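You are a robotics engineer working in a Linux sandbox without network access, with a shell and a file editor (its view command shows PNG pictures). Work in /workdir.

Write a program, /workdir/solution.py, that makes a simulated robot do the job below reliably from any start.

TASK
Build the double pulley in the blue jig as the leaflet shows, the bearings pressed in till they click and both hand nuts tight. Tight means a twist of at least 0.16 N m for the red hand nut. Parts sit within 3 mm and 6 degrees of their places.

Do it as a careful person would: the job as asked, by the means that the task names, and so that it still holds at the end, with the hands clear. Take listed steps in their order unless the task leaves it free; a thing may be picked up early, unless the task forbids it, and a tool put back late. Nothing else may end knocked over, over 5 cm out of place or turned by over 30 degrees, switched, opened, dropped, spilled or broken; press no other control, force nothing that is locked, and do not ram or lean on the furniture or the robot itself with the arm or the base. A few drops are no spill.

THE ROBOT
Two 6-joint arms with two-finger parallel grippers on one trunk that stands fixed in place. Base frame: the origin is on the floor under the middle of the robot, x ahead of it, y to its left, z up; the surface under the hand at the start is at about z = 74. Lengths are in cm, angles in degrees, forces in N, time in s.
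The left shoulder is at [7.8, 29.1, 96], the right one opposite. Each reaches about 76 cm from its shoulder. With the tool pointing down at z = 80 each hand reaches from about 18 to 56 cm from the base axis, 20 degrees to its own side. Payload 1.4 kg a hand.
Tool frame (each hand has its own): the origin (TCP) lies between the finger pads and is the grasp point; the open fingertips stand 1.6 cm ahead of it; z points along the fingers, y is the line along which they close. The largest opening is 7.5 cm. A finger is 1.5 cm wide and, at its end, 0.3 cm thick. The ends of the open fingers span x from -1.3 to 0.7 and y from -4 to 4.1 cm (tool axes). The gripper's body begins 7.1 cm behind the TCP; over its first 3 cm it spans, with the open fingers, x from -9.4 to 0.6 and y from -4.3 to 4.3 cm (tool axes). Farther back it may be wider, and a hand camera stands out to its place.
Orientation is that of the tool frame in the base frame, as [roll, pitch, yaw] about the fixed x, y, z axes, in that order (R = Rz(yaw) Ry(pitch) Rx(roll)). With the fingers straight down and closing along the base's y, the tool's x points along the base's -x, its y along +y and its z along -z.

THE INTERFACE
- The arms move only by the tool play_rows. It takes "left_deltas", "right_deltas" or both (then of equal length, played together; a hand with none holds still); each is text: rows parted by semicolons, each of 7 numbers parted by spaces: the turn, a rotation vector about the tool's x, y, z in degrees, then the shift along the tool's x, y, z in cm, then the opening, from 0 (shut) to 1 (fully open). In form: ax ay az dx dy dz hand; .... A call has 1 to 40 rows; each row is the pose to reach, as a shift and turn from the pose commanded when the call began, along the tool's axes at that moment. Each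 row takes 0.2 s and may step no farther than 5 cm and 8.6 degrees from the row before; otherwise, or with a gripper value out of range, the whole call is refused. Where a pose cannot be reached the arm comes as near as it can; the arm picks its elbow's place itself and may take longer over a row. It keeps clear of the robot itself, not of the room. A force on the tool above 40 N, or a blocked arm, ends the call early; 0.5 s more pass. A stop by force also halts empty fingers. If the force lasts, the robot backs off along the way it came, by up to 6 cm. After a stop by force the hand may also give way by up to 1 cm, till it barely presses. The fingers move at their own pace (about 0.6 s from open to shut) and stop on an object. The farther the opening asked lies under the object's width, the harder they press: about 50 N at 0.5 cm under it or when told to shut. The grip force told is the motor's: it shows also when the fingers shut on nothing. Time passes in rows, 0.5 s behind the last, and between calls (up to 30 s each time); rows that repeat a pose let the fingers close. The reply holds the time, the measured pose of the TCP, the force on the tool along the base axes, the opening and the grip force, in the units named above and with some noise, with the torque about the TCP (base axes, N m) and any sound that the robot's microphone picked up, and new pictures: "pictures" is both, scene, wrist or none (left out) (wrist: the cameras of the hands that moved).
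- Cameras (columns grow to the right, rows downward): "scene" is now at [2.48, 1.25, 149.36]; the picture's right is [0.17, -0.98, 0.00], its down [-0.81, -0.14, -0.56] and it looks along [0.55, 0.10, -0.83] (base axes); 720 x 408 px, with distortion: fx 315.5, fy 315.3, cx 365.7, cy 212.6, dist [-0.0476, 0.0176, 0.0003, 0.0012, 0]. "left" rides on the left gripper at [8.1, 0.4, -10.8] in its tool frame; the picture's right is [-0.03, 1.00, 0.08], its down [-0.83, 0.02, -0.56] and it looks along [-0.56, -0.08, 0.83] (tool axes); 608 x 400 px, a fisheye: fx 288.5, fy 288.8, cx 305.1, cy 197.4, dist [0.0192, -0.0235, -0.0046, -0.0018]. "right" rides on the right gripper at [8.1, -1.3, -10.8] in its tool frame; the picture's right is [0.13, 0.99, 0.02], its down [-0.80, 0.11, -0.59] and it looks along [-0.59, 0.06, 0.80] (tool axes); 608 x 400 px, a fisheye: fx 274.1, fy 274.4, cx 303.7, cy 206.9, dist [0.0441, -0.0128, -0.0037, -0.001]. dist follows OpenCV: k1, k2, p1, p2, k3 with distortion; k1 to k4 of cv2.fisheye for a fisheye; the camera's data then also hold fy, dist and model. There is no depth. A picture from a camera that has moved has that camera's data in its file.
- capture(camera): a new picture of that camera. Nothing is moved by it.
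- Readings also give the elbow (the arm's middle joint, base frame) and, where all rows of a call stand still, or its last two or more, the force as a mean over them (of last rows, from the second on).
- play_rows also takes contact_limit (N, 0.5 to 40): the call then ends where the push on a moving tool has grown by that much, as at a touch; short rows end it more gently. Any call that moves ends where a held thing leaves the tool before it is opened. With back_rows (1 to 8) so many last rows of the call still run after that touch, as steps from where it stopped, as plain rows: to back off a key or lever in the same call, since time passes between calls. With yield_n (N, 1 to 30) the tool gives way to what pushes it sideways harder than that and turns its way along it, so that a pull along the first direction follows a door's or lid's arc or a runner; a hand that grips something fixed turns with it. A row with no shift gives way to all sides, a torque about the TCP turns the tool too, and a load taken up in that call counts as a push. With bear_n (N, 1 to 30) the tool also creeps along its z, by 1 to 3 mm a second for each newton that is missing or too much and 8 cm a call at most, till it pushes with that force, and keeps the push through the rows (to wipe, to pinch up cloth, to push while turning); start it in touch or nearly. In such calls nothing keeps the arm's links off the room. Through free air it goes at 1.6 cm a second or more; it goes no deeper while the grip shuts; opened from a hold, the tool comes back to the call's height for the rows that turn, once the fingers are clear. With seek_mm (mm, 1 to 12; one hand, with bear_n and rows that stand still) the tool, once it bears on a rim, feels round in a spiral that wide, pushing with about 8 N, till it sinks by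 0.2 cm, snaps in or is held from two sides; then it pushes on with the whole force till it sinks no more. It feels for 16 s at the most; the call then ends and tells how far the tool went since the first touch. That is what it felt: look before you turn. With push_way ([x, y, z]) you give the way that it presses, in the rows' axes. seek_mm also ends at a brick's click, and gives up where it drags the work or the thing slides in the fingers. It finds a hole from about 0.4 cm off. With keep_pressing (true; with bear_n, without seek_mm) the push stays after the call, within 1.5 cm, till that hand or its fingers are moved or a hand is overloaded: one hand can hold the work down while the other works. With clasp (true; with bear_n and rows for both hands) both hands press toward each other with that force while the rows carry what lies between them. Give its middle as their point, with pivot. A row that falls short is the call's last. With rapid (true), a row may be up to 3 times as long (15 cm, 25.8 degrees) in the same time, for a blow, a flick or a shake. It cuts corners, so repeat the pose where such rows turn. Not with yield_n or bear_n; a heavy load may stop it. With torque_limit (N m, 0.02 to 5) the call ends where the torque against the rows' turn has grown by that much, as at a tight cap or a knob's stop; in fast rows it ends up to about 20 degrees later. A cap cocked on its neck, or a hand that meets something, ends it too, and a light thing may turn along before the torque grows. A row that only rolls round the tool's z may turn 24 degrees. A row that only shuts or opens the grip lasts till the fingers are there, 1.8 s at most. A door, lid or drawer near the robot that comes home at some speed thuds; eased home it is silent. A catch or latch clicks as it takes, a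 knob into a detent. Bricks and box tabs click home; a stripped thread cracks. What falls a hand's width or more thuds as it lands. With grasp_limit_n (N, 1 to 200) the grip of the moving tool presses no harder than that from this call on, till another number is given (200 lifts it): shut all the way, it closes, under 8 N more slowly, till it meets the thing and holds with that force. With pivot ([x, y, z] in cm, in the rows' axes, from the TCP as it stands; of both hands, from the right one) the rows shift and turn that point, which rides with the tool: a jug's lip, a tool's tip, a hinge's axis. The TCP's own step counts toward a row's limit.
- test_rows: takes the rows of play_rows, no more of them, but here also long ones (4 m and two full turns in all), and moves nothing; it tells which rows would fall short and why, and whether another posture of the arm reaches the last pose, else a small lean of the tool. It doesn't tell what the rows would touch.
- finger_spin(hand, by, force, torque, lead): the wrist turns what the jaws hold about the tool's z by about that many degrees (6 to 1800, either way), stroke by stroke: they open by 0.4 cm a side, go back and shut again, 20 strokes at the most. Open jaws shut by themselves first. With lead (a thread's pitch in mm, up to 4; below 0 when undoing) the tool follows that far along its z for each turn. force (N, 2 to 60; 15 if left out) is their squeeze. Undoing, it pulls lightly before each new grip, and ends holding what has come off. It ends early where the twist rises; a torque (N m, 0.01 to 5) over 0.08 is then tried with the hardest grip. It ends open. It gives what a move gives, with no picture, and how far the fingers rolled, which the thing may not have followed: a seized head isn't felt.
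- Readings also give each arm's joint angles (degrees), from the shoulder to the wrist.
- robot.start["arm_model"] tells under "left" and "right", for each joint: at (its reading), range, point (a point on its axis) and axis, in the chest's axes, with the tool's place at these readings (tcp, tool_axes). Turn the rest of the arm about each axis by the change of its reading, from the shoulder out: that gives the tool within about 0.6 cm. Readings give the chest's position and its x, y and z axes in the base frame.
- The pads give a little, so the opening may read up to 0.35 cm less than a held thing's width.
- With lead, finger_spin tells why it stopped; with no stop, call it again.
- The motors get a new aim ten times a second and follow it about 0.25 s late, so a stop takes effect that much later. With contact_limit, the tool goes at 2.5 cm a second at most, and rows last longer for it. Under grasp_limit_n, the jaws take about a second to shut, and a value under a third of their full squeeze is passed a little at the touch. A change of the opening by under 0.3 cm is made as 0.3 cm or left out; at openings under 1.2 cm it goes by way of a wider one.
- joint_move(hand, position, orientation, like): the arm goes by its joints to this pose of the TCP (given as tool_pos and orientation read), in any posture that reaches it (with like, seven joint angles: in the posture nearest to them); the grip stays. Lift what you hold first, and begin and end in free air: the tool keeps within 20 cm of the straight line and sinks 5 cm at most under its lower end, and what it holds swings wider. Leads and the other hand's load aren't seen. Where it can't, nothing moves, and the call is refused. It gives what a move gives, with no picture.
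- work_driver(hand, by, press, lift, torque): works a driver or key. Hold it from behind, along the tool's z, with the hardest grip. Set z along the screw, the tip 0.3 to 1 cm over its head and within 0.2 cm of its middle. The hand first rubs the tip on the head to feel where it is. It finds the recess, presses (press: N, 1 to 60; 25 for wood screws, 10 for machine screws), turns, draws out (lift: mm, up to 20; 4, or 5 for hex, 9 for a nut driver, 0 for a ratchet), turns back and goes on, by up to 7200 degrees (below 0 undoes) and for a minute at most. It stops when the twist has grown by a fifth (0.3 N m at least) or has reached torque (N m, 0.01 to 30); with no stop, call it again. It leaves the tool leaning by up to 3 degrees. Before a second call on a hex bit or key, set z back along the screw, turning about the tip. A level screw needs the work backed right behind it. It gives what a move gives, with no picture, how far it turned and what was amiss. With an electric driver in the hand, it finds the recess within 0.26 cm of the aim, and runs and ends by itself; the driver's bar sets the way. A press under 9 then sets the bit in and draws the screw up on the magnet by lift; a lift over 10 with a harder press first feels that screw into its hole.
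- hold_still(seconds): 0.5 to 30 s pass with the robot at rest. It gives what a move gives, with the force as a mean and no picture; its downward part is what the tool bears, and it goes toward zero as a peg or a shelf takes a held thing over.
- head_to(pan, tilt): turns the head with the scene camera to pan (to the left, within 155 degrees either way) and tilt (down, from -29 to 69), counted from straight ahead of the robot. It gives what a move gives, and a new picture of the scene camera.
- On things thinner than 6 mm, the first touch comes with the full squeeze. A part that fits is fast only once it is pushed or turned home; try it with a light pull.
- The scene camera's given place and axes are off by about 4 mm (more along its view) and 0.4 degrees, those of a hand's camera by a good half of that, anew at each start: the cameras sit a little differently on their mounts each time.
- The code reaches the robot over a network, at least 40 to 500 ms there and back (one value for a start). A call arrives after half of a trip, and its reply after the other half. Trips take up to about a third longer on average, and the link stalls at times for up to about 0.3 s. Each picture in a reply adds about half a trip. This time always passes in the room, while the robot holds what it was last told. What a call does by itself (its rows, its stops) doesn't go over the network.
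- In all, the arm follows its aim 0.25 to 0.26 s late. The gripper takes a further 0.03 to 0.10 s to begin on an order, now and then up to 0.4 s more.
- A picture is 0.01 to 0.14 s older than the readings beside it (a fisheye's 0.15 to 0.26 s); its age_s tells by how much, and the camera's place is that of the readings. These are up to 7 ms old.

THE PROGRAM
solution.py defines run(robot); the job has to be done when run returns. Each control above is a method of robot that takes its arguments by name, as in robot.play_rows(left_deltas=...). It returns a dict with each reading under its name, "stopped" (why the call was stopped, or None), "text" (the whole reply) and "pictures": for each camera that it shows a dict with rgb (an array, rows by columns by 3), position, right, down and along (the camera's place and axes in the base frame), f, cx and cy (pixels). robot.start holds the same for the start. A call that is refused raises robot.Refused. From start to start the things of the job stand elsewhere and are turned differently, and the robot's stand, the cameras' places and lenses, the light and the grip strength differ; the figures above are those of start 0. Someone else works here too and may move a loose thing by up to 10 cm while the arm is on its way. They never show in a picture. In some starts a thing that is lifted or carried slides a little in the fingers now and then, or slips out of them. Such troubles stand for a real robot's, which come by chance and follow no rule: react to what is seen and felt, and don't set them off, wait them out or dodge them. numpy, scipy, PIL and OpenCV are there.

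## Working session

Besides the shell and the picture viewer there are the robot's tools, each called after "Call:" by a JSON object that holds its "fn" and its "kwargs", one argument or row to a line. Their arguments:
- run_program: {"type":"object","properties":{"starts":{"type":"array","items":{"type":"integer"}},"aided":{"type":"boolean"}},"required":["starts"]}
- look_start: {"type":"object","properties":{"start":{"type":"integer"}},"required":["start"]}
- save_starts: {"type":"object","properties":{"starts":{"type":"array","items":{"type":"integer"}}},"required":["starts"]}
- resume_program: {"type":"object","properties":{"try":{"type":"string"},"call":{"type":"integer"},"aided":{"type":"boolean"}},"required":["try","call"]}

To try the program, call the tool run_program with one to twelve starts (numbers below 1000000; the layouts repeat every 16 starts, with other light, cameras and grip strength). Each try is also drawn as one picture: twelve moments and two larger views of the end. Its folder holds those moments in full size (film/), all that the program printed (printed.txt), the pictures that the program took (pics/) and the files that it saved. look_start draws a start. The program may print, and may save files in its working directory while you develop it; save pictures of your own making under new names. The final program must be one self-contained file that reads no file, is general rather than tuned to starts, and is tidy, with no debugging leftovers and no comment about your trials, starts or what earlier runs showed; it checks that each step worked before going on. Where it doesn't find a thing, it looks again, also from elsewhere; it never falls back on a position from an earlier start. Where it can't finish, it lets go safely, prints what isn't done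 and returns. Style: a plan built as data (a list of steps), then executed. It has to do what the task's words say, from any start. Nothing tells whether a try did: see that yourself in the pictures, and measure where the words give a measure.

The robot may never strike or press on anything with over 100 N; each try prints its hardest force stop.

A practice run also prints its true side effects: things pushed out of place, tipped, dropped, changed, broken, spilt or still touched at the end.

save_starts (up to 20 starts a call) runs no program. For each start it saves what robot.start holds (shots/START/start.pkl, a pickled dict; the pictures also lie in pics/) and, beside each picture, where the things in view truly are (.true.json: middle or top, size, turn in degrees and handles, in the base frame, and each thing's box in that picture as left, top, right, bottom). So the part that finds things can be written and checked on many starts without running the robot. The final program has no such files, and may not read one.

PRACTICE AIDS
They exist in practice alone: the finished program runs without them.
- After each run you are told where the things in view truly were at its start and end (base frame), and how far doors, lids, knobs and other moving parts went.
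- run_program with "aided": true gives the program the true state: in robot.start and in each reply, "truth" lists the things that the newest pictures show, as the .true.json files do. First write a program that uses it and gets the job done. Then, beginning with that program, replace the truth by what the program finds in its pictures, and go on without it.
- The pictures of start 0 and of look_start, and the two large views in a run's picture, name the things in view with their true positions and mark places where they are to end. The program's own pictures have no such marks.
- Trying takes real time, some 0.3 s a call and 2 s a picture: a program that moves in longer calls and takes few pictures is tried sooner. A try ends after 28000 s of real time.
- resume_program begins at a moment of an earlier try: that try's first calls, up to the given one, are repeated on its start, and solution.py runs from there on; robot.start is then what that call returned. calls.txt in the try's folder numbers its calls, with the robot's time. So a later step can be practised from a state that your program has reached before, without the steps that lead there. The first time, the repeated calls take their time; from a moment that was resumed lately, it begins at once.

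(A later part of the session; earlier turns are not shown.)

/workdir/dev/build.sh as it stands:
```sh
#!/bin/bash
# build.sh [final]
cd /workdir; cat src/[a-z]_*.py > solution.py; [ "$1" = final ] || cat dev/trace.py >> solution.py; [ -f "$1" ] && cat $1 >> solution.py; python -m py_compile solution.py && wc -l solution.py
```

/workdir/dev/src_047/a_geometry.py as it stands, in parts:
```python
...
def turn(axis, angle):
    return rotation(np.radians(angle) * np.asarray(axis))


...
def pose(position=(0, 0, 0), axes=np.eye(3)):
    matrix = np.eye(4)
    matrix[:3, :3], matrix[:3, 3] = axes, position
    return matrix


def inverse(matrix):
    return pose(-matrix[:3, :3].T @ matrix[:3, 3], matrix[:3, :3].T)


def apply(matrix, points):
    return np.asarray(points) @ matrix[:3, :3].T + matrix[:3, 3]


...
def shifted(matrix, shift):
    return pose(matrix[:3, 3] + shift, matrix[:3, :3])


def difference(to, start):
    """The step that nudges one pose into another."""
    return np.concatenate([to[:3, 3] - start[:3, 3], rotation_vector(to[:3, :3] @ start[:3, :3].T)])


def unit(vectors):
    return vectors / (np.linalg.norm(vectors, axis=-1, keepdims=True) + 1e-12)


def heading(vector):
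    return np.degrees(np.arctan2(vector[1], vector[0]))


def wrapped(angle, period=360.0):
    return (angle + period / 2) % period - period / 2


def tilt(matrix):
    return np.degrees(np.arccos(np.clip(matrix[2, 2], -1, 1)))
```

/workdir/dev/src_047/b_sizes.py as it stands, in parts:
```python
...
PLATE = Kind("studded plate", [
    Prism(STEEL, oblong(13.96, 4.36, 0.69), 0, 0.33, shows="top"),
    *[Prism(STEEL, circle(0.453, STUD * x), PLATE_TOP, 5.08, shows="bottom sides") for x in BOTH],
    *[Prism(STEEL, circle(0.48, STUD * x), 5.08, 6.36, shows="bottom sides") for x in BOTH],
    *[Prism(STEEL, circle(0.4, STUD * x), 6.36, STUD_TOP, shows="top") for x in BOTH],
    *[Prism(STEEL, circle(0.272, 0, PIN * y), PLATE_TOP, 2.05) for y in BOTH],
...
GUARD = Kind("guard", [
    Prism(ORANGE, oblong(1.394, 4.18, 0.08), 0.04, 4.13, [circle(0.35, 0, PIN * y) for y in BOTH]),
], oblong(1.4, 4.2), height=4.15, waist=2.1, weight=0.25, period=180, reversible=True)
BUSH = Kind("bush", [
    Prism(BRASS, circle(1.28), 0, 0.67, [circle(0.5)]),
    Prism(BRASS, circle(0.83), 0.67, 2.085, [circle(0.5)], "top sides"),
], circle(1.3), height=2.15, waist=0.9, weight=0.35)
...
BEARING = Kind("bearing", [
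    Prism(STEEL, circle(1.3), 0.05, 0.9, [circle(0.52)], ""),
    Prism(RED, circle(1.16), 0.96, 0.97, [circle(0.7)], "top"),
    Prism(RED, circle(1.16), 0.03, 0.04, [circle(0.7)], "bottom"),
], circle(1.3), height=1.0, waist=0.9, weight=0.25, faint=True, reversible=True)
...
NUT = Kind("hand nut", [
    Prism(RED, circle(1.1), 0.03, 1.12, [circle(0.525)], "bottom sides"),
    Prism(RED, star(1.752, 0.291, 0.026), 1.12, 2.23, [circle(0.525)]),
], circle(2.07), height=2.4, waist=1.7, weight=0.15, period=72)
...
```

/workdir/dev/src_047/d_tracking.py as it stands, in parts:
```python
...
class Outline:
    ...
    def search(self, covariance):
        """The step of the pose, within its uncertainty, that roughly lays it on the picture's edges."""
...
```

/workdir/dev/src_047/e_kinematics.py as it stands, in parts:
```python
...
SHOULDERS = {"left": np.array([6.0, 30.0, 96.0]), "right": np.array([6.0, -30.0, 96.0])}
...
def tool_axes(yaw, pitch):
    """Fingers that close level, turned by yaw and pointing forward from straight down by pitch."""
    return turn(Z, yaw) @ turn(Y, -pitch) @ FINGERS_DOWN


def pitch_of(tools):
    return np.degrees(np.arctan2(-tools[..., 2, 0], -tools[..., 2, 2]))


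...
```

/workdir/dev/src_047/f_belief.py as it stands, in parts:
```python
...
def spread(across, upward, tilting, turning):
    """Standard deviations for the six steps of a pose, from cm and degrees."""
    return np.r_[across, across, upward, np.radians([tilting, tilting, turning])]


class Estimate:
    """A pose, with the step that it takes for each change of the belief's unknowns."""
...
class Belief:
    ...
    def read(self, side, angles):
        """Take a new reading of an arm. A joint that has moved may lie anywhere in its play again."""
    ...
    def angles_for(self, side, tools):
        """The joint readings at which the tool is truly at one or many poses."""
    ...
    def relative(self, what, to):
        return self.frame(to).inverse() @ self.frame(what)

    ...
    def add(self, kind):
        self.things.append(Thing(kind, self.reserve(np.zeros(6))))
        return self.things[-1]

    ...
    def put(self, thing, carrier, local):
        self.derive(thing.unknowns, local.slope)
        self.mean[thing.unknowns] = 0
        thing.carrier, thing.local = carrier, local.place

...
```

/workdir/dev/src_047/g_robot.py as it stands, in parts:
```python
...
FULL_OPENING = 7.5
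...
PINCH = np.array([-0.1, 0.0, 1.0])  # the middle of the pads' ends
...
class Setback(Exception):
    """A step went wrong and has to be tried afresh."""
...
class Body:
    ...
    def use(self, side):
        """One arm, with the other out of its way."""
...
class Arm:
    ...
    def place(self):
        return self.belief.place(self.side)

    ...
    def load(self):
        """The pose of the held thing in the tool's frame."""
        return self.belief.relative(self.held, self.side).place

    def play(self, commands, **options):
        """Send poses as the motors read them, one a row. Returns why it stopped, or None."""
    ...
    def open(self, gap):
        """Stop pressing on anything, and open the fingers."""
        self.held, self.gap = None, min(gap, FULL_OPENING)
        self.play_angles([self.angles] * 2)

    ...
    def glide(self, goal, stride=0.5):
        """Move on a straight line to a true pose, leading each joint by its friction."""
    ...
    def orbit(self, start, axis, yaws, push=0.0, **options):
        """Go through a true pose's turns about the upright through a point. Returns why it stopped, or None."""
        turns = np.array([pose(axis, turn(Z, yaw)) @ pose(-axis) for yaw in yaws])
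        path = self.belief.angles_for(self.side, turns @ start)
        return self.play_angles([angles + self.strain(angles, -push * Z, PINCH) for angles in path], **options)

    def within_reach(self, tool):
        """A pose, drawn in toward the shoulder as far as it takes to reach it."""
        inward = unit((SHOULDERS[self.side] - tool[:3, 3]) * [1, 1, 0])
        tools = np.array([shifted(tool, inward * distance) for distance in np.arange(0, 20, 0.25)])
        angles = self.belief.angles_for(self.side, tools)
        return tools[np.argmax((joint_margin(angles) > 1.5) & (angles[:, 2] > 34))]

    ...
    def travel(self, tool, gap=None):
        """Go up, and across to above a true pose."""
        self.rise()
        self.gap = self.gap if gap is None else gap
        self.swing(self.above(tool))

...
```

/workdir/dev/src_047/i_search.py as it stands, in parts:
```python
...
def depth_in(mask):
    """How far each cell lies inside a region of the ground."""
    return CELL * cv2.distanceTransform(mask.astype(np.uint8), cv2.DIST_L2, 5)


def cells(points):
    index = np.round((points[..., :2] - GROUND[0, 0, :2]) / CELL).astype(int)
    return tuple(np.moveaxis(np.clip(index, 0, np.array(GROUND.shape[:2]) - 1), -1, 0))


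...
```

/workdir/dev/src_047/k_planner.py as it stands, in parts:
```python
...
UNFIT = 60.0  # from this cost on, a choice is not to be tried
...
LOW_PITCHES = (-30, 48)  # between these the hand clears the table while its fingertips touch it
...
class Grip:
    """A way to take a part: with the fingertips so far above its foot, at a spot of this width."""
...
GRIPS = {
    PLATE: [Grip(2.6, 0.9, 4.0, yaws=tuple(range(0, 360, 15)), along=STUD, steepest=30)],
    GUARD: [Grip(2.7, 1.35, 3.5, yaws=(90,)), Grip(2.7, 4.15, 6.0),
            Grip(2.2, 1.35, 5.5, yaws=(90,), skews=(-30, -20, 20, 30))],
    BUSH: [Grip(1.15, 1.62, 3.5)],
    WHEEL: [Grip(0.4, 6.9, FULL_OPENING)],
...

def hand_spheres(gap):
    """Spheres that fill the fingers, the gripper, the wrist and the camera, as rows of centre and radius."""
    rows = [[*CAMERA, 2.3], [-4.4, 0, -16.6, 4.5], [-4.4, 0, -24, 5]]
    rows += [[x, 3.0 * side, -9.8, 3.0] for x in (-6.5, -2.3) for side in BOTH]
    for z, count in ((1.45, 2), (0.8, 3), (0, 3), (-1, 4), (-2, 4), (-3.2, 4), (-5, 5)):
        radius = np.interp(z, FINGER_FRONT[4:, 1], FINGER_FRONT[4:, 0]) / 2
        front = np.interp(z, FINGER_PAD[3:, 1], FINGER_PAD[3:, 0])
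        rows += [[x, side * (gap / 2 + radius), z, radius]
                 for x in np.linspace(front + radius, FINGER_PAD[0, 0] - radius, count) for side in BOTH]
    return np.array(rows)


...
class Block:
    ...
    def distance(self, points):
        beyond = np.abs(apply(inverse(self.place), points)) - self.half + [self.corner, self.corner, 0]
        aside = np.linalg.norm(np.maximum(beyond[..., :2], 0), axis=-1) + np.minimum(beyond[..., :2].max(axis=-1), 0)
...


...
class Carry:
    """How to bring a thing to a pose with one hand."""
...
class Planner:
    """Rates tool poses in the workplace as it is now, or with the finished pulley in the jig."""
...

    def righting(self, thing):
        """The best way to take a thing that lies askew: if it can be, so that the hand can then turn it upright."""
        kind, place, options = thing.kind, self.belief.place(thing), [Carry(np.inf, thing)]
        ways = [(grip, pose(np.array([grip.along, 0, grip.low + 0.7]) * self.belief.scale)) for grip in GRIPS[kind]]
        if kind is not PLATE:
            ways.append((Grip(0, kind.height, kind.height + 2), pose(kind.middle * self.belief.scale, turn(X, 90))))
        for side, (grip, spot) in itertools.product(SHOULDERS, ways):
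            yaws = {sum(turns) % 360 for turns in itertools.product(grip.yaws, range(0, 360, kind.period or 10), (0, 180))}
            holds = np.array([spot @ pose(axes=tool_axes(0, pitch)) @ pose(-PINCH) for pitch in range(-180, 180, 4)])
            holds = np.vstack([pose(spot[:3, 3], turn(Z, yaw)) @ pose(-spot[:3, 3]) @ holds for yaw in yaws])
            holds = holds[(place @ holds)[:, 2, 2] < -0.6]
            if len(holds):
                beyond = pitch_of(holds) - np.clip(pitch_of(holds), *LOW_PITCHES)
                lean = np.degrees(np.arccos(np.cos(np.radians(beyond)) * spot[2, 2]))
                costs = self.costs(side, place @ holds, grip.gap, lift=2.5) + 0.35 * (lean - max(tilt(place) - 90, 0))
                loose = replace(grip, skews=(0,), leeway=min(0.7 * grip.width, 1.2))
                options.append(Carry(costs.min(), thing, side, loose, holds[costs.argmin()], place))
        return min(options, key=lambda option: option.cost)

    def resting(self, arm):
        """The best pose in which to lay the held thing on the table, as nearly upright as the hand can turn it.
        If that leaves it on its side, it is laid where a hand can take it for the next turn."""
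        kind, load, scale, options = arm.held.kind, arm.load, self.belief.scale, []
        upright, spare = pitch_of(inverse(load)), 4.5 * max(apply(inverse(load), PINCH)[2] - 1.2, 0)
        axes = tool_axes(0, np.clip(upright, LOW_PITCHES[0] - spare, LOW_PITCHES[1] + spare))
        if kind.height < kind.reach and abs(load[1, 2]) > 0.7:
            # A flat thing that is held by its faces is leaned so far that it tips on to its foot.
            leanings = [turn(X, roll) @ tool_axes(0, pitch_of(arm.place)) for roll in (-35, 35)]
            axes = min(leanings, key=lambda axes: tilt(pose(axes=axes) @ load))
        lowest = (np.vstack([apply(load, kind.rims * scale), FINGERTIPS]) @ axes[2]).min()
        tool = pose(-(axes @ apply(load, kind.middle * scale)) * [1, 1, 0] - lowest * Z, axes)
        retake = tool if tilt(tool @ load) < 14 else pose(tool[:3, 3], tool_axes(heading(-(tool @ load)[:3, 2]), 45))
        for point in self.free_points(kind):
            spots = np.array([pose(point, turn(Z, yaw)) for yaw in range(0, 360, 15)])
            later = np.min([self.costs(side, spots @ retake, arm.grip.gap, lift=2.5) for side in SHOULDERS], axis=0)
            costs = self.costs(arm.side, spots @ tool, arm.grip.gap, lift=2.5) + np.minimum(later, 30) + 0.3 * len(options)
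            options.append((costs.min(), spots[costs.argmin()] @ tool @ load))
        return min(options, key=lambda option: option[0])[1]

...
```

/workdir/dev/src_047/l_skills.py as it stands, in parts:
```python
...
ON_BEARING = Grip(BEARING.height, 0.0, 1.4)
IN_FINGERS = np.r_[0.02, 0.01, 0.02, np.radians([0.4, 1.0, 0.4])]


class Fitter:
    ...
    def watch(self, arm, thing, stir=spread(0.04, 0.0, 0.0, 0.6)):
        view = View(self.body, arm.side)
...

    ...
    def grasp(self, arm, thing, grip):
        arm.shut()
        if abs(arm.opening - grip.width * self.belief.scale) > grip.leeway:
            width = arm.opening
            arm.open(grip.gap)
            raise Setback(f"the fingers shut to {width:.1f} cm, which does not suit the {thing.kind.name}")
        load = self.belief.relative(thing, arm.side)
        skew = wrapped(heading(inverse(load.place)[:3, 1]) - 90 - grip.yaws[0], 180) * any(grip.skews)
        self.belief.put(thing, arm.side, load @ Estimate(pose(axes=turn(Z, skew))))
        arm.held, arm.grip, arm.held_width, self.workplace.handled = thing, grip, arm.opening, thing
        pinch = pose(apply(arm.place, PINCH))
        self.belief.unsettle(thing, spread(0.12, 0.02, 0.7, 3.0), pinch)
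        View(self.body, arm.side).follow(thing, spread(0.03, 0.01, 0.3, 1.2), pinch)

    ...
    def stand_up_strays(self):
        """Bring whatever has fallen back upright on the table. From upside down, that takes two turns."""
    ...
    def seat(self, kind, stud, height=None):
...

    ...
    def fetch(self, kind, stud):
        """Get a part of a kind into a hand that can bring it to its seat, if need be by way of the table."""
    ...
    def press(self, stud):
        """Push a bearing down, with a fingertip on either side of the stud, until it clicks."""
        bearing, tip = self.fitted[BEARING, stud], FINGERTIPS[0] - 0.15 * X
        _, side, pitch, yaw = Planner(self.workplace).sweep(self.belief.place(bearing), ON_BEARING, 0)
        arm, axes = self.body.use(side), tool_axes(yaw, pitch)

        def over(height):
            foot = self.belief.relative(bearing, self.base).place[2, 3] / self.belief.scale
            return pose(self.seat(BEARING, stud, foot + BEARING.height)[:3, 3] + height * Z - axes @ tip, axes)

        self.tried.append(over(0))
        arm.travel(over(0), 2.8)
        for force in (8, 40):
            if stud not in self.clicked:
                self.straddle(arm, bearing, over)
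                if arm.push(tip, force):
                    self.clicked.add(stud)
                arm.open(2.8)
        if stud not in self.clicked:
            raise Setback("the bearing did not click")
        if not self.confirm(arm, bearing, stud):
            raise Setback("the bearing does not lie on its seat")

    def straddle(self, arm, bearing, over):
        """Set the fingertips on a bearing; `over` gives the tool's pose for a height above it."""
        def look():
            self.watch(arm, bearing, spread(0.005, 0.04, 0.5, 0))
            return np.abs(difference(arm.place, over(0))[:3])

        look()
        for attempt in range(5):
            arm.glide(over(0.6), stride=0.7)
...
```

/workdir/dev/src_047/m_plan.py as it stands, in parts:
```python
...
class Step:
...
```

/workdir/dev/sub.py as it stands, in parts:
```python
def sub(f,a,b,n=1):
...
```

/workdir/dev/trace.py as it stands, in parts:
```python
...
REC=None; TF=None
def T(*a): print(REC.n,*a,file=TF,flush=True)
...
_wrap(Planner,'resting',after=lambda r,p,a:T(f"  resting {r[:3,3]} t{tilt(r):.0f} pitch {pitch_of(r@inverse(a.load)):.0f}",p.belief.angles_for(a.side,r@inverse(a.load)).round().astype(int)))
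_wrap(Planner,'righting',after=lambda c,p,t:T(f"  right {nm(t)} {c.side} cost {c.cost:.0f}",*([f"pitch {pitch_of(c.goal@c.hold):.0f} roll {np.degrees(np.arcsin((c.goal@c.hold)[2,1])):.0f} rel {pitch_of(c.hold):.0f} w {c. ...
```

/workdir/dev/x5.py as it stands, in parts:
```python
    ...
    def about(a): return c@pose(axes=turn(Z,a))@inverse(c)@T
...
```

```bash
cd /workdir && python3 - <<'E'
import sys; sys.path.insert(0,'dev')
from sub import sub
f='src/l_skills.py'
sub(f,'''        """Push a bearing down, with a fingertip on either side of the stud, until it clicks."""''',
'''        """Push a bearing down, with a fingertip on either side of the stud, until it clicks.
        A light push settles it and a firm one sends it home; if it is cocked, a third goes to its high side."""''')
sub(f,'''        arm, axes = self.body.use(side), tool_axes(yaw, pitch)

        def over(height):
            foot = self.belief.relative(bearing, self.base).place[2, 3] / self.belief.scale
            return pose(self.seat(BEARING, stud, foot + BEARING.height)[:3, 3] + height * Z - axes @ tip, axes)

        self.tried.append(over(0))
        arm.travel(over(0), 2.8)
        for force in (8, 40):
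            if stud not in self.clicked:
                self.straddle(arm, bearing, over)
''','''        arm, axes, ahead, shift = self.body.use(side), tool_axes(yaw, pitch), turn(Z, yaw) @ X, 0.0
        firm = min(24 + 2 * len(self.tried), 32)

        def over(height):
            top = self.belief.relative(bearing, self.base).place[2, 3] / self.belief.scale + BEARING.height
            return pose(self.seat(BEARING, stud, top)[:3, 3] + shift * ahead + height * Z - axes @ tip, axes)

        self.tried.append(over(0))
        arm.travel(over(0), 2.8)
        for force, off_centre in ((8, 0.0), (firm, 0.0), (firm, 0.45)):
            if stud not in self.clicked:
                self.watch(arm, bearing, IN_WHEEL)
                shift = -off_centre * np.sign(self.belief.place(bearing)[:3, 2] @ ahead)
                self.straddle(arm, bearing, over)
''')
sub(f,'''            self.watch(arm, bearing, spread(0.005, 0.04, 0.5, 0))
            return np.abs(difference(arm.place, over(0))[:3])

        look()
''','''            self.watch(arm, bearing, IN_WHEEL)
            return np.abs(difference(arm.place, over(0))[:3])

''')
sub(f,'''IN_FINGERS = np.r_[0.02, 0.01, 0.02, np.radians([0.4, 1.0, 0.4])]
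''','''# How far a held thing, and a bearing in the mouth of its wheel, may stir from one look to the next.
IN_FINGERS = np.r_[0.02, 0.01, 0.02, np.radians([0.4, 1.0, 0.4])]
IN_WHEEL = spread(0.005, 0.04, 0.5, 0)
''')
E
grep -h -E "^[0-9]+ +right " runs/03[4-9]_*/trace.txt runs/04*/trace.txt | wc -l
python3 - <<'E'
import glob,re
for f in sorted(glob.glob('/workdir/runs/03[6-9]_*/trace.txt')+glob.glob('/workdir/runs/04[07]_*/trace.txt')):
    cur=None;t='';out=[]
    for l in open(f):
        m=re.search(r'examined True.*\] t(\d+)',l)
        if m: t=m[1]
        m=re.match(r'\d+ +right (\D+)\d+ \w+ cost (\S+) pitch (\S+) roll (\S+) rel (\S+) w (\S+)',l)
        if m: cur=f'{m[1][:3]} t{t} r{m[4]} w{m[6][:3]}'
        elif cur and ' grasp ' in l: out.append(cur+' ok'); cur=None
        elif cur and 'SETBACK' in l: out.append(cur+' NO'); cur=None
    if out: print(f.split('/')[-2][:3]+f.split('/')[-2][9:],'|'.join(out))
E
```

```text
67
03619 spa t180 r-1 w1.7 ok|dri t43 r43 w4.3 NO|dri t43 r-8 w4.3 NO
03620 stu t9 r-0 w0.9 ok|dri t0 r-1 w4.3 ok|dri t0 r1 w4.3 ok
03622 spa t0 r-2 w1.7 ok|han t55 r0 w3.9 ok
03625 han t55 r2 w3.9 ok
03718 gua t53 r-8 w4.1 ok|dri t20 r21 w4.3 ok|dri t0 r-1 w4.3 ok
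03719 stu t0 r0 w0.9 ok|gua t90 r1 w4.1 ok|bus t112 r-1 w1.6 ok|spa t0 r2 w1.7 NO|spa t0 r3 w1.7 NO|spa t0 r2 w1.7 NO|spa t0 r3 w1.7 NO|spa t0 r1 w1.7 NO|spa t0 r4 w1.7 NO
03721 gua t90 r1 w4.1 ok|gua t90 r0 w4.1 ok|gua t90 r0 w4.1 ok|gua t90 r0 w4.1 ok|gua t90 r0 w4.1 ok|gua t90 r0 w4.1 ok|gua t90 r-0 w4.1 ok|bus t90 r3 w1.6 ok|bea t90 r-1 w2.4 NO|bea t90 r-4 w2.4 NO|bea t90 r1 w2.4 NO|bea t90 r33 w2.4 NO|bea t90 r33 w2.4 NO
03723 stu t3 r-1 w0.9 ok|bus t112 r4 w1.6 ok|bea t121 r2 w2.4 ok|dri t43 r43 w4.3 ok
040216 whe t0 r-0 w6.9 ok|whe t30 r-0 w6.9 ok|whe t0 r0 w6.9 ok|whe t29 r2 w6.9 ok|whe t2 r1 w6.9 ok|whe t2 r1 w6.9 ok
047226 dri t11 r9 w4.3 ok
047229 gua t89 r0 w4.1 ok
047235 bus t108 r-10 w1.6 NO|bus t110 r-29 w1.6 NO|bus t109 r30 w1.6 NO|bus t106 r-20 w1.6 NO|bus t108 r36 w1.6 NO|bus t109 r44 w1.6 NO
```

```bash
cd /workdir && python3 - <<'E'
import sys; sys.path.insert(0,'dev')
from sub import sub
f='src/k_planner.py'
s=open(f).read()
a=s.index("    def righting(self, thing):"); b=s.index("    def resting(self, arm):")
s=s[:a]+'''    def righting(self, thing):
        """The best way to take a thing that lies askew: if it can be, so that the hand can then turn it upright."""
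        kind, place, options = thing.kind, self.belief.place(thing), [Carry(np.inf, thing)]
        for grip, spot in stray_grips(kind, self.belief.scale):
            yaws = {sum(turns) % 360 for turns in itertools.product(grip.yaws, range(0, 360, kind.period or 5), (0, 180))}
            holds = np.array([spot @ pose(axes=tool_axes(0, pitch)) @ pose(-PINCH) for pitch in range(-180, 180, 4)])
            holds = np.vstack([about(spot[:3, 3], yaw) @ holds for yaw in yaws])
            tools, beyond = place @ holds, pitch_of(holds) - np.clip(pitch_of(holds), *LOW_PITCHES)
            lean = np.degrees(np.arccos(np.cos(np.radians(beyond)) * spot[2, 2]))
            on_table = (place @ spot)[2, 3] < self.belief.table + 1.6
            drawbacks = 0.35 * (lean - max(tilt(place) - 90, 0)) + (wrapped(tilt(spot), 90) / 12) ** 2
            drawbacks += on_table * 100 * np.abs(tools[:, 2, 1])
            apt = (tools[:, 2, 2] < -0.6) & (drawbacks < UNFIT)
            for side in SHOULDERS if apt.any() else ():
                costs = self.costs(side, tools[apt], grip.gap, lift=2.5) + drawbacks[apt]
                options.append(Carry(costs.min(), thing, side, grip, holds[apt][costs.argmin()], place))
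        return min(options, key=lambda option: option.cost)

'''+s[b:]
open(f,'w').write(s)
sub(f,'''

def hand_spheres(gap):''','''BY_FLANGE = Grip(-0.1, 2.5, 4.2)


def stray_grips(kind, scale):
    """Grips for a part that lies anyhow, each with the pose in the part about whose y the hand may be pitched."""
    ways = [(grip, [grip.along, 0, grip.low + 0.7], 0) for grip in ([BY_FLANGE] if kind is BUSH else GRIPS[kind])]
    if kind is not PLATE:
        ways.append((Grip(0, kind.height, kind.height + 2), kind.middle, 90))
    for (grip, point, roll), skew in itertools.product(ways, (-30, -15, 0, 15, 30) if kind.reach < 3 else (0,)):
        on_faces = kind is GUARD or roll == 90
        gap, leeway = min(grip.gap + 0.03 * abs(skew), FULL_OPENING), min(0.7 * grip.width, 1.2)
        yield replace(grip, gap=gap, skews=(skew * on_faces,), leeway=leeway), pose(np.multiply(point, scale), turn(X, roll + skew))


def hand_spheres(gap):''')
sub('src/a_geometry.py','''def inverse(matrix):''','''def about(point, yaw):
    """The turn about the upright through a point."""
    return pose(point, turn(Z, yaw)) @ pose(-point)


def inverse(matrix):''')
sub('src/g_robot.py','''        turns = np.array([pose(axis, turn(Z, yaw)) @ pose(-axis) for yaw in yaws])
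        path = self.belief.angles_for(self.side, turns @ start)
''','''        path = self.belief.angles_for(self.side, np.array([about(axis, yaw) @ start for yaw in yaws]))
''')
sub('src/l_skills.py','''        load = self.belief.relative(thing, arm.side)
        skew = wrapped(heading(inverse(load.place)[:3, 1]) - 90 - grip.yaws[0], 180) * any(grip.skews)
        self.belief.put(thing, arm.side, load @ Estimate(pose(axes=turn(Z, skew))))
        arm.held, arm.grip, arm.held_width, self.workplace.handled = thing, grip, arm.opening, thing
        pinch = pose(apply(arm.place, PINCH))
''','''        load, pinch = self.belief.relative(thing, arm.side), pose(apply(arm.place, PINCH))
        across = self.belief.place(thing)[:3, np.abs(load.place[1, :3]).argmax()]
        skew = wrapped(heading(arm.place[:3, 1]) - heading(across), 180) * any(grip.skews)
        self.belief.put(thing, arm.side, Estimate(inverse(arm.place) @ about(pinch[:3, 3], skew) @ arm.place) @ load)
        arm.held, arm.grip, arm.held_width, self.workplace.handled = thing, grip, arm.opening, thing
''')
E
sed -i 's/\babout(/spin(/g' src/*.py; grep -n "spin" src/*.py | cut -c1-140; sed -n 44,52p src/k_planner.py | cut -c1-80
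cat > dev/p_far.py <<'E'

def _drop(f,kind,done):
    f.stand_up_strays()
    if done: return
    arm=f.fetch(kind,0); done.append(1); rs=np.random.default_rng(int(abs(f.belief.scale)*1e6)+REC.n); pl=Planner(f.workplace); best=[]
    for _ in range(3000):
        b=rs.uniform(-50,50); p=(SHOULDERS[arm.side]+turn(Z,b)@X*rs.uniform(52,59))*[1,1,0]+f.belief.table*Z
        if min(np.linalg.norm((p-s)[:2]) for s in SHOULDERS.values())<51 or depth_in(f.workplace.area)[cells(p)]<9: continue
        if min(k.distance(p+Z) for k in pl.blocks)>3.5: best=[b,p]; break
    b,p=best
    P=pose(p+rs.uniform(6,8)*Z,tool_axes(b,pitch_of(inverse(arm.load))+rs.uniform(50,65))@turn(Z,rs.choice([-1,1])*rs.uniform(25,50)))
    arm.travel(P); arm.glide(P,1.0)
    arm.gap=7.5; arm.play([arm.command]*4); arm.glide(arm.within_reach(shifted(arm.place,5*Z)),1.0); arm.gap=0; arm.play([arm.command]*3)
    raise Setback('test drop')
def build_plan(): return [Step('survey',Fitter.survey)]+[Step('drop '+k.name,_drop,(k,[])) for k in (BUSH,GUARD,BUSH,NUT,GUARD,BUSH,BEARING)]+[Step('end',Fitter.withdraw)]
_co2=carry_out
def carry_out(f,s): _co2(f,s); return True
TRIES=4
def print(*a,**k):
    import builtins
    if 'file' in k: builtins.print(*a,**k)
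E
sed -i 's/ w {c.grip.width}"\]/ w {c.grip.width} cant {np.degrees(np.arcsin(c.hold[2,1])):.0f}"]/' dev/trace.py; dev/build.sh dev/p_far.py
```

```text
src/a_geometry.py:47:def spin(point, yaw):
src/g_robot.py:177:        path = self.belief.angles_for(self.side, np.array([spin(axis, yaw) @ start for yaw in yaws]))
src/k_planner.py:207:            holds = np.vstack([spin(spot[:3, 3], yaw) @ holds for yaw in yaws])
src/l_skills.py:105:        self.belief.put(thing, arm.side, Estimate(inverse(arm.place) @ spin(pinch[:3, 3], skew) @ arm.place) @ load)


def stray_grips(kind, scale):
    """Grips for a part that lies anyhow, each with the pose in the part about w
    ways = [(grip, [grip.along, 0, grip.low + 0.7], 0) for grip in ([BY_FLANGE] 
    if kind is not PLATE:
        ways.append((Grip(0, kind.height, kind.height + 2), kind.middle, 90))
    for (grip, point, roll), skew in itertools.product(ways, (-30, -15, 0, 15, 3
        on_faces = kind is GUARD or roll == 90
2351 solution.py
```

Call:
{"fn": "run_program", "kwargs": {
  "starts": [235,230],
  "aided": true
}}

```text
start 235: the program ran to its end; ended at 1426 s after 526 calls; force stops 0; side effects: none; picture: runs/048_start235/film.png
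truly, at the start (base frame, cm): studded side plate middle [57.1, 7.8, 76.6], turned 115.0 degrees; orange cable guard middle [59.4, -3.6, 75.5], turned -4.0 degrees; drilled side plate middle [54.7, -36.1, 75.0], turned 88.0 degrees; brass bush middle [37.6, -11.3, 74.6], turned -126.0 degrees; black pulley wheel middle [58.5, 23.3, 74.6], turned -76.0 degrees; white spacer middle [34.7, 10.1, 74.1], turned -59.0 degrees; brass bush middle [62.4, 0.0, 74.6], turned 11.0 degrees; black pulley wheel middle [26.1, -42.2, 74.6], turned -22.0 degrees; white spacer middle [31.3, -14.9, 74.1], turned -64.0 degrees; ball bearing middle [34.7, -5.1, 74.1], turned 136.0 degrees; red hand nut middle [49.4, 24.1, 74.7], turned -70.0 degrees; ball bearing middle [47.7, -36.0, 74.1], turned 120.0 degrees; red hand nut middle [28.7, -34.1, 74.7], turned 132.0 degrees; plate rest middle [54.5, -35.6, 74.2], turned -67.0 degrees; yellow weight plate middle [50.6, 72.8, 77.3], turned -10.0 degrees; red weight plate middle [51.4, 77.2, 79.1], turned -10.0 degrees
truly, at the end (base frame, cm):

start 230: the program ran to its end; ended at 869 s after 370 calls; force stops 0; side effects: none; picture: runs/048_start230/film.png
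truly, at the start (base frame, cm): studded side plate middle [54.4, 37.4, 76.4], turned -11.0 degrees; orange cable guard middle [33.5, 27.5, 75.3], turned -29.0 degrees; drilled side plate middle [51.9, -21.8, 74.6], turned -65.0 degrees; brass bush middle [46.6, 24.8, 74.3], turned -55.0 degrees; black pulley wheel middle [37.9, 35.9, 74.3], turned -4.0 degrees; white spacer middle [45.1, 19.1, 73.7], turned 48.0 degrees; brass bush middle [31.6, 13.5, 74.3], turned 45.0 degrees; black pulley wheel middle [39.2, -21.2, 74.3], turned 107.0 degrees; white spacer middle [36.8, -9.8, 73.7], turned -110.0 degrees; ball bearing middle [53.0, 8.4, 73.7], turned -149.0 degrees; red hand nut middle [32.4, -31.1, 74.4], turned -173.0 degrees; ball bearing middle [30.9, 8.7, 73.7], turned -105.0 degrees; red hand nut middle [33.0, 0.2, 74.4], turned 67.0 degrees; plate rest middle [52.2, -22.1, 73.8], turned -92.0 degrees
truly, at the end (base frame, cm):
```

```bash
cd /workdir && cat > dev/drops.py <<'E'
import glob,re,sys
for f in sorted(glob.glob(f'/workdir/runs/{sys.argv[1]}/trace.txt')):
    print('==',f.split('/')[-2],end=''); r=False
    for l in open(f):
        n=l.split()[0]
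        if ' STEP drop' in l: print('\n'+l.split()[3][:4]+':',end='')
        m=re.search(r'examined True.*\[(.*?)\] t(\d+)(?: TRUE d\[.*?\] t(\d+))?',l.split(' TRUE')[0]); t=re.search(r'TRUE.* t(\d+)',l)
        if m: print(f" [{n}] at {','.join(str(round(float(v))) for v in m[1].split()[:2])} t{m[2]}/{t and t[1]}",end='')
        m=re.match(r'\d+ +right (\D+)\d+ \w+ cost (\S+) pitch (\S+) roll (\S+) rel (\S+) w (\S+) cant (\S+)',l)
        if m: print(f' (c{m[2]} p{m[3]} r{m[4]} rel{m[5]} w{m[6]} k{m[7]})',end=''); r=True
        elif r and ' grasp ' in l: print(' got',re.search(r'q(\S+?)/|UNSEEN',l)[0].strip('/'),end=''); r=False
        elif 'SETBACK' in l and 'test drop' not in l: print(' !'+l.split('SETBACK')[1].strip()[4:26],end=''); r=False
    print()
E
python3 dev/drops.py '048_*'
```

```text
== 048_start230
bush: [48] at 66,54 t0/0
guar: [79] at 58,53 t0/None
bush: [112] at 77,54 t117/None (c445 p-52 r-8 rel-180 w2.5 k-30) !and can get at the fal [126] at 77,54 t95/None (c372 p-47 r-24 rel64 w2.5 k-30) !and can get at the fal [140] at 77,54 t94/None (c407 p-45 r-32 rel60 w2.5 k-15) !and can get at the fal
hand: [154] at 77,54 t95/None (c415 p-46 r-23 rel64 w2.5 k-30) !and can get at the fal [168] at 78,54 t95/None (c433 p-47 r-23 rel64 w2.5 k-30) !and can get at the fal [182] at 78,54 t94/None (c460 p-49 r-22 rel60 w2.5 k-30) !and can get at the fal [196] at 78,54 t92/None (c452 p-48 r-25 rel60 w2.5 k-30) !and can get at the fal
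guar: [210] at 77,54 t92/None (c423 p-42 r-31 rel60 w2.5 k-15) !and can get at the fal [226] at 77,54 t95/None (c422 p-47 r-23 rel64 w2.5 k-30) !and can get at the fal [240] at 77,54 t92/None (c417 p-45 r-30 rel56 w2.5 k-15) !and can get at the fal [254] at 78,54 t94/None (c439 p-48 r-25 rel64 w2.5 k-30) !and can get at the fal
bush: [268] at 78,54 t96/None (c453 p-47 r-22 rel64 w2.5 k-30) !and can get at the fal [282] at 77,54 t91/None (c420 p-49 r-22 rel56 w2.5 k-30) !and can get at the fal [296] at 77,54 t92/None (c325 p-48 r-25 rel60 w2.5 k-30) !and can get at the fal [312] at 77,54 t91/None (c413 p-45 r-31 rel56 w2.5 k-15) !and can get at the fal
bear: [326] at 77,54 t95/None (c414 p-49 r-22 rel60 w2.5 k-30) !and can get at the fal [340] at 77,54 t94/None (c420 p-50 r-19 rel56 w2.5 k-30) !and can get at the fal [354] at 77,54 t91/None (c436 p-50 r-19 rel52 w2.5 k-30) !and can get at the fal [368] at 77,54 t91/None (c426 p-47 r-25 rel60 w2.5 k-30) !and can get at the fal
== 048_start235
bush: [45] at 55,-11 t109/109 (c21 p45 r-1 rel-68 w2.5 k-30) got q0.50 [79] at 36,-18 t0/0
guar: !right arm was stopped: [105] at 54,-2 t90/90 (c30 p30 r-0 rel120 w4.15 k-15) got q0.86 [138] at 39,4 t89/90 (c8 p45 r0 rel-44 w4.15 k0) got q0.70 [175] at 38,2 t0/0 [208] at 64,-53 t90/90 (c16 p42 r0 rel-48 w4.15 k15) got q0.73 [243] at 38,2 t0/0
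bush: [276] at 62,2 t0/0
hand: [308] at 59,-48 t90/90 (c8 p46 r-0 rel-44 w3.9 k0) got q0.67 [340] at 36,-19 t0/0
guar: [371] at 66,-15 t89/90 (c16 p37 r1 rel-52 w4.15 k15) got q0.74 [407] at 38,2 t0/None
bush: [440] at 69,-57 t110/None (c79 p53 r3 rel164 w2.5 k15) !and can get at the fal [454] at 69,-57 t111/None (c68 p53 r-1 rel164 w2.5 k15) !and can get at the fal [468] at 69,-57 t109/None (c70 p51 r-2 rel160 w2.5 k15) !and can get at the fal
bear: [482] at 69,-57 t110/None (c74 p52 r3 rel164 w2.5 k15) !and can get at the fal [496] at 69,-57 t109/None (c64 p52 r-5 rel160 w2.5 k15) !and can get at the fal [510] at 69,-57 t111/None (c76 p51 r4 rel164 w2.5 k15) !and can get at the fal [524] at 69,-57 t111/None (c77 p52 r2 rel164 w2.5 k15) !and can get at the fal
```

```bash
cd /workdir && python3 - <<'E'
import sys; sys.path.insert(0,'dev')
from sub import sub
sub('src/k_planner.py',"costs = self.costs(side, tools[apt], grip.gap, lift=2.5) + drawbacks[apt]\n","costs = self.costs(side, tools[apt], grip.gap, lift=2.5)\n                costs = np.where(costs < UNFIT, (costs + drawbacks[apt]) / 2, costs)\n")
E
cat dev/p_slip.py; cat > dev/p_cock.py <<'E'

_st=Fitter.straddle; COCKED=set()
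def straddle(f,arm,bearing,over):
    if bearing not in COCKED:
        COCKED.add(bearing); d=unit(np.cross(over(0)[:3,1],Z))*(0.5 if len(COCKED)==2 and f.belief.scale<0.95 else -0.5); T('COCK')
        return _st(f,arm,bearing,lambda h:shifted(over(h),d))
    _st(f,arm,bearing,over)
Fitter.straddle=straddle
_bp=build_plan
def build_plan(): p=_bp(); return p[:12]+p[-1:]
E
dev/build.sh dev/p_cock.py
```

```text
_mv=Arm.move; DROPS=[]; RS=None
def _move(a,path):
    global RS
    RS=RS or np.random.default_rng(int(abs(REC.start['left_tool_pos'][0])*100+abs(REC.start['right_tool_pos'][1])*1e4))
    near=a.held and np.linalg.norm((a.belief.place(a.held)-a.belief.place(FIT.workplace.jig))[:2,3])<7
    if a.held and len(DROPS)<4 and a.held not in DROPS and RS.random()<(0.11 if near else 0.02):
        DROPS.append(a.held); k=RS.integers(1,len(path)); _mv(a,list(path)[:k]); a.gap=min(a.opening+1.2,7.5); _mv(a,list(path)[k:k+2]+[path[min(k+1,len(path)-1)]]); a.gap=0; a.play([a.command]*3)
        raise Setback('test drop '+nm(a.held)+f' from {a.belief.relative(a.held,FIT.workplace.jig).place[:3,3]}')
    _mv(a,path)
Arm.move=_move
2341 solution.py
```

Call:
{"fn": "run_program", "kwargs": {
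  "starts": [232,228,215],
  "aided": true
}}

```text
start 232: the program ran to its end; ended at 606 s after 278 calls; force stops 0; side effects: none; picture: runs/049_start232/film.png
truly, at the start (base frame, cm): studded side plate middle [66.8, 33.8, 77.0], turned -128.0 degrees; orange cable guard middle [30.2, -15.1, 75.9], turned -159.0 degrees; drilled side plate middle [60.1, -16.7, 75.4], turned 82.0 degrees; brass bush middle [33.4, 15.8, 75.0], turned -142.0 degrees; black pulley wheel middle [46.8, 42.7, 75.0], turned 137.0 degrees; white spacer middle [35.1, 37.6, 74.5], turned -62.0 degrees; brass bush middle [37.2, -14.2, 75.0], turned 122.0 degrees; black pulley wheel middle [36.6, -21.2, 75.0], turned 63.0 degrees; white spacer middle [58.5, 8.2, 74.5], turned 152.0 degrees; ball bearing middle [35.5, 28.4, 74.5], turned 117.0 degrees; red hand nut middle [37.0, 3.3, 75.1], turned 159.0 degrees; ball bearing middle [45.5, 15.9, 74.5], turned 85.0 degrees; red hand nut middle [34.2, -4.9, 75.1], turned 68.0 degrees; plate rest middle [59.9, -17.2, 74.6], turned -73.0 degrees
truly, at the end (base frame, cm): studded side plate middle [52.0, 5.4, 78.8], turned -93.0 degrees; orange cable guard middle [52.0, 5.4, 78.1], turned -93.0 degrees; drilled side plate middle [60.1, -16.7, 75.4], turned 82.0 degrees; black pulley wheel middle [52.2, 9.6, 78.0], turned 61.0 degrees; white spacer middle [35.1, 37.6, 74.5], turned -62.0 degrees; black pulley wheel middle [51.8, 1.1, 78.0], turned 100.0 degrees; white spacer middle [58.5, 8.2, 74.5], turned 152.0 degrees; ball bearing middle [51.8, 1.1, 78.7], turned 75.0 degrees; red hand nut middle [37.0, 3.3, 75.1], turned 159.0 degrees; ball bearing middle [52.2, 9.6, 78.7], turned 87.0 degrees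; red hand nut middle [34.2, -4.9, 75.1], turned 68.0 degrees; yellow weight plate middle [43.8, 87.3, 77.7], turned -3.0 degrees
The pulley is built.

start 228: the program ran to its end; ended at 508 s after 283 calls; force stops 0; side effects: none; picture: runs/049_start228/film.png
truly, at the start (base frame, cm): studded side plate middle [57.5, -10.4, 77.8], turned -157.0 degrees; orange cable guard middle [28.6, -48.7, 76.6], turned -94.0 degrees; drilled side plate middle [44.6, -58.3, 76.1], turned 61.0 degrees; brass bush middle [41.5, -26.6, 75.6], turned 88.0 degrees; black pulley wheel middle [70.6, -26.2, 75.7], turned -55.0 degrees; white spacer middle [42.9, -19.9, 75.1], turned -172.0 degrees; brass bush middle [61.2, -49.7, 75.6], turned 160.0 degrees; black pulley wheel middle [35.8, -45.3, 75.7], turned 123.0 degrees; white spacer middle [47.4, -64.3, 75.1], turned 46.0 degrees; ball bearing middle [49.3, 2.1, 75.1], turned -145.0 degrees; red hand nut middle [30.8, -38.1, 75.8], turned -118.0 degrees; ball bearing middle [41.8, -37.3, 75.1], turned -121.0 degrees; red hand nut middle [62.3, -36.2, 75.8], turned -101.0 degrees; plate rest middle [44.2, -58.4, 75.2], turned -99.0 degrees
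truly, at the end (base frame, cm): studded side plate middle [50.5, -38.0, 79.7], turned -122.0 degrees; orange cable guard middle [50.5, -38.0, 79.0], turned -121.0 degrees; drilled side plate middle [44.6, -58.3, 76.1], turned 61.0 degrees; brass bush middle [52.9, -34.1, 78.0], turned 82.0 degrees; black pulley wheel middle [48.1, -41.9, 78.8], turned -33.0 degrees; white spacer middle [42.9, -19.9, 75.1], turned -172.0 degrees; black pulley wheel middle [52.9, -34.1, 78.8], turned -178.0 degrees; white spacer middle [47.4, -64.3, 75.1], turned 46.0 degrees; ball bearing middle [52.9, -34.1, 79.6], turned -173.0 degrees; red hand nut middle [30.8, -38.1, 75.8], turned -118.0 degrees; ball bearing middle [48.1, -41.9, 79.6], turned -132.0 degrees; red hand nut middle [56.1, -20.9, 75.8], turned -112.0 degrees; plate rest middle [44.2, -58.4, 75.2], turned -99.0 degrees
The pulley is built.

start 215: the program ran to its end; ended at 556 s after 279 calls; force stops 0; side effects: none; picture: runs/049_start215/film.png
truly, at the start (base frame, cm): studded side plate middle [62.7, 10.7, 76.5], turned -59.0 degrees; orange cable guard middle [67.4, 22.1, 75.4], turned 66.0 degrees; drilled side plate middle [56.0, -21.6, 74.6], turned 129.0 degrees; brass bush middle [55.9, 25.9, 74.4], turned 56.0 degrees; black pulley wheel middle [43.3, 30.3, 74.4], turned -55.0 degrees; white spacer middle [51.3, 18.6, 73.8], turned -113.0 degrees; brass bush middle [57.3, -30.6, 74.4], turned 0.0 degrees; black pulley wheel middle [33.5, -8.5, 74.4], turned 180.0 degrees; white spacer middle [45.8, -1.4, 73.8], turned 109.0 degrees; ball bearing middle [38.5, -1.7, 73.8], turned 83.0 degrees; red hand nut middle [43.2, 8.5, 74.5], turned 124.0 degrees; ball bearing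 middle [63.6, 31.6, 73.8], turned 133.0 degrees; red hand nut middle [33.1, 11.1, 74.5], turned 51.0 degrees
truly, at the end (base frame, cm): studded side plate middle [52.9, 3.3, 78.4], turned -83.0 degrees; orange cable guard middle [52.8, 3.3, 77.7], turned 98.0 degrees; drilled side plate middle [56.0, -21.6, 74.6], turned 129.0 degrees; black pulley wheel middle [52.3, 7.8, 77.5], turned -110.0 degrees; white spacer middle [51.3, 18.6, 73.8], turned -113.0 degrees; black pulley wheel middle [53.4, -1.1, 77.5], turned -175.0 degrees; white spacer middle [45.8, -1.4, 73.8], turned 109.0 degrees; ball bearing middle [52.3, 7.8, 78.3], turned 101.0 degrees; red hand nut middle [43.2, 8.5, 74.5], turned 124.0 degrees; ball bearing middle [53.4, -1.1, 78.3], turned 89.0 degrees; red hand nut middle [33.1, 11.1, 74.5], turned 51.0 degrees; yellow weight plate middle [30.7, 82.8, 77.0], turned 7.0 degrees
The pulley is built.
```

```bash
cd /workdir/dev; python3 press2.py '049_*' 2>/dev/null | grep ^F | sort -k2,2 -s; grep -h -E "push" ../runs/049_*/trace.txt | tr -s ' ' | tr '\n' ';'; cd ..; dev/build.sh dev/p_slip.py
```

```text
F18 215 True lean fw 0.8 side 0.1 tip -0.04 -0.14 pitch 25 roll 0.1
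F12 215 True lean fw -0.6 side 0.3 tip 0.02 -0.06 pitch 30 roll -0.0
F12 228 True lean fw 2.9 side 0.1 tip -0.08 -0.13 pitch 25 roll -0.2
F9 228 True lean fw 3.1 side 0.2 tip -0.07 -0.00 pitch 30 roll -0.2
F12 232 True lean fw 3.0 side 0.4 tip 0.02 0.00 pitch 25 roll -0.1
F10 232 True lean fw 4.2 side 0.2 tip -0.26 0.13 pitch 15 roll -0.1
234 push 8 False;251 push 24 True;263 push 8 False;274 push 24 True;244 push 8 False;255 push 24 True;267 push 8 False;279 push 24 True;229 push 8 False;240 push 24 True;262 push 8 False;273 push 24 True;2343 solution.py
```

```bash
cd /workdir && cat dev/p_slip.py > dev/p_both.py && cat >> dev/p_both.py <<'E'
_st=Fitter.straddle; COCKED=set(); HARD=[]; _pu=Arm.push
def straddle(f,arm,bearing,over):
    if bearing not in COCKED:
        COCKED.add(bearing); d=unit(np.cross(over(0)[:3,1],Z))*(0.8 if len(COCKED)==2 else -0.8); T('COCK'); HARD.append(1)
        return _st(f,arm,bearing,lambda h:shifted(over(h),d))
    _st(f,arm,bearing,over)
Fitter.straddle=straddle
Arm.push=lambda a,p,m:_pu(a,p,12 if HARD and HARD.pop() else m)
def print(*a,**k):
    import builtins
    if 'file' in k or not a[0].startswith('To '): builtins.print(*(a if 'file' in k else a[:1]),**k)
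E
dev/build.sh dev/p_both.py
```

```text
2354 solution.py
```

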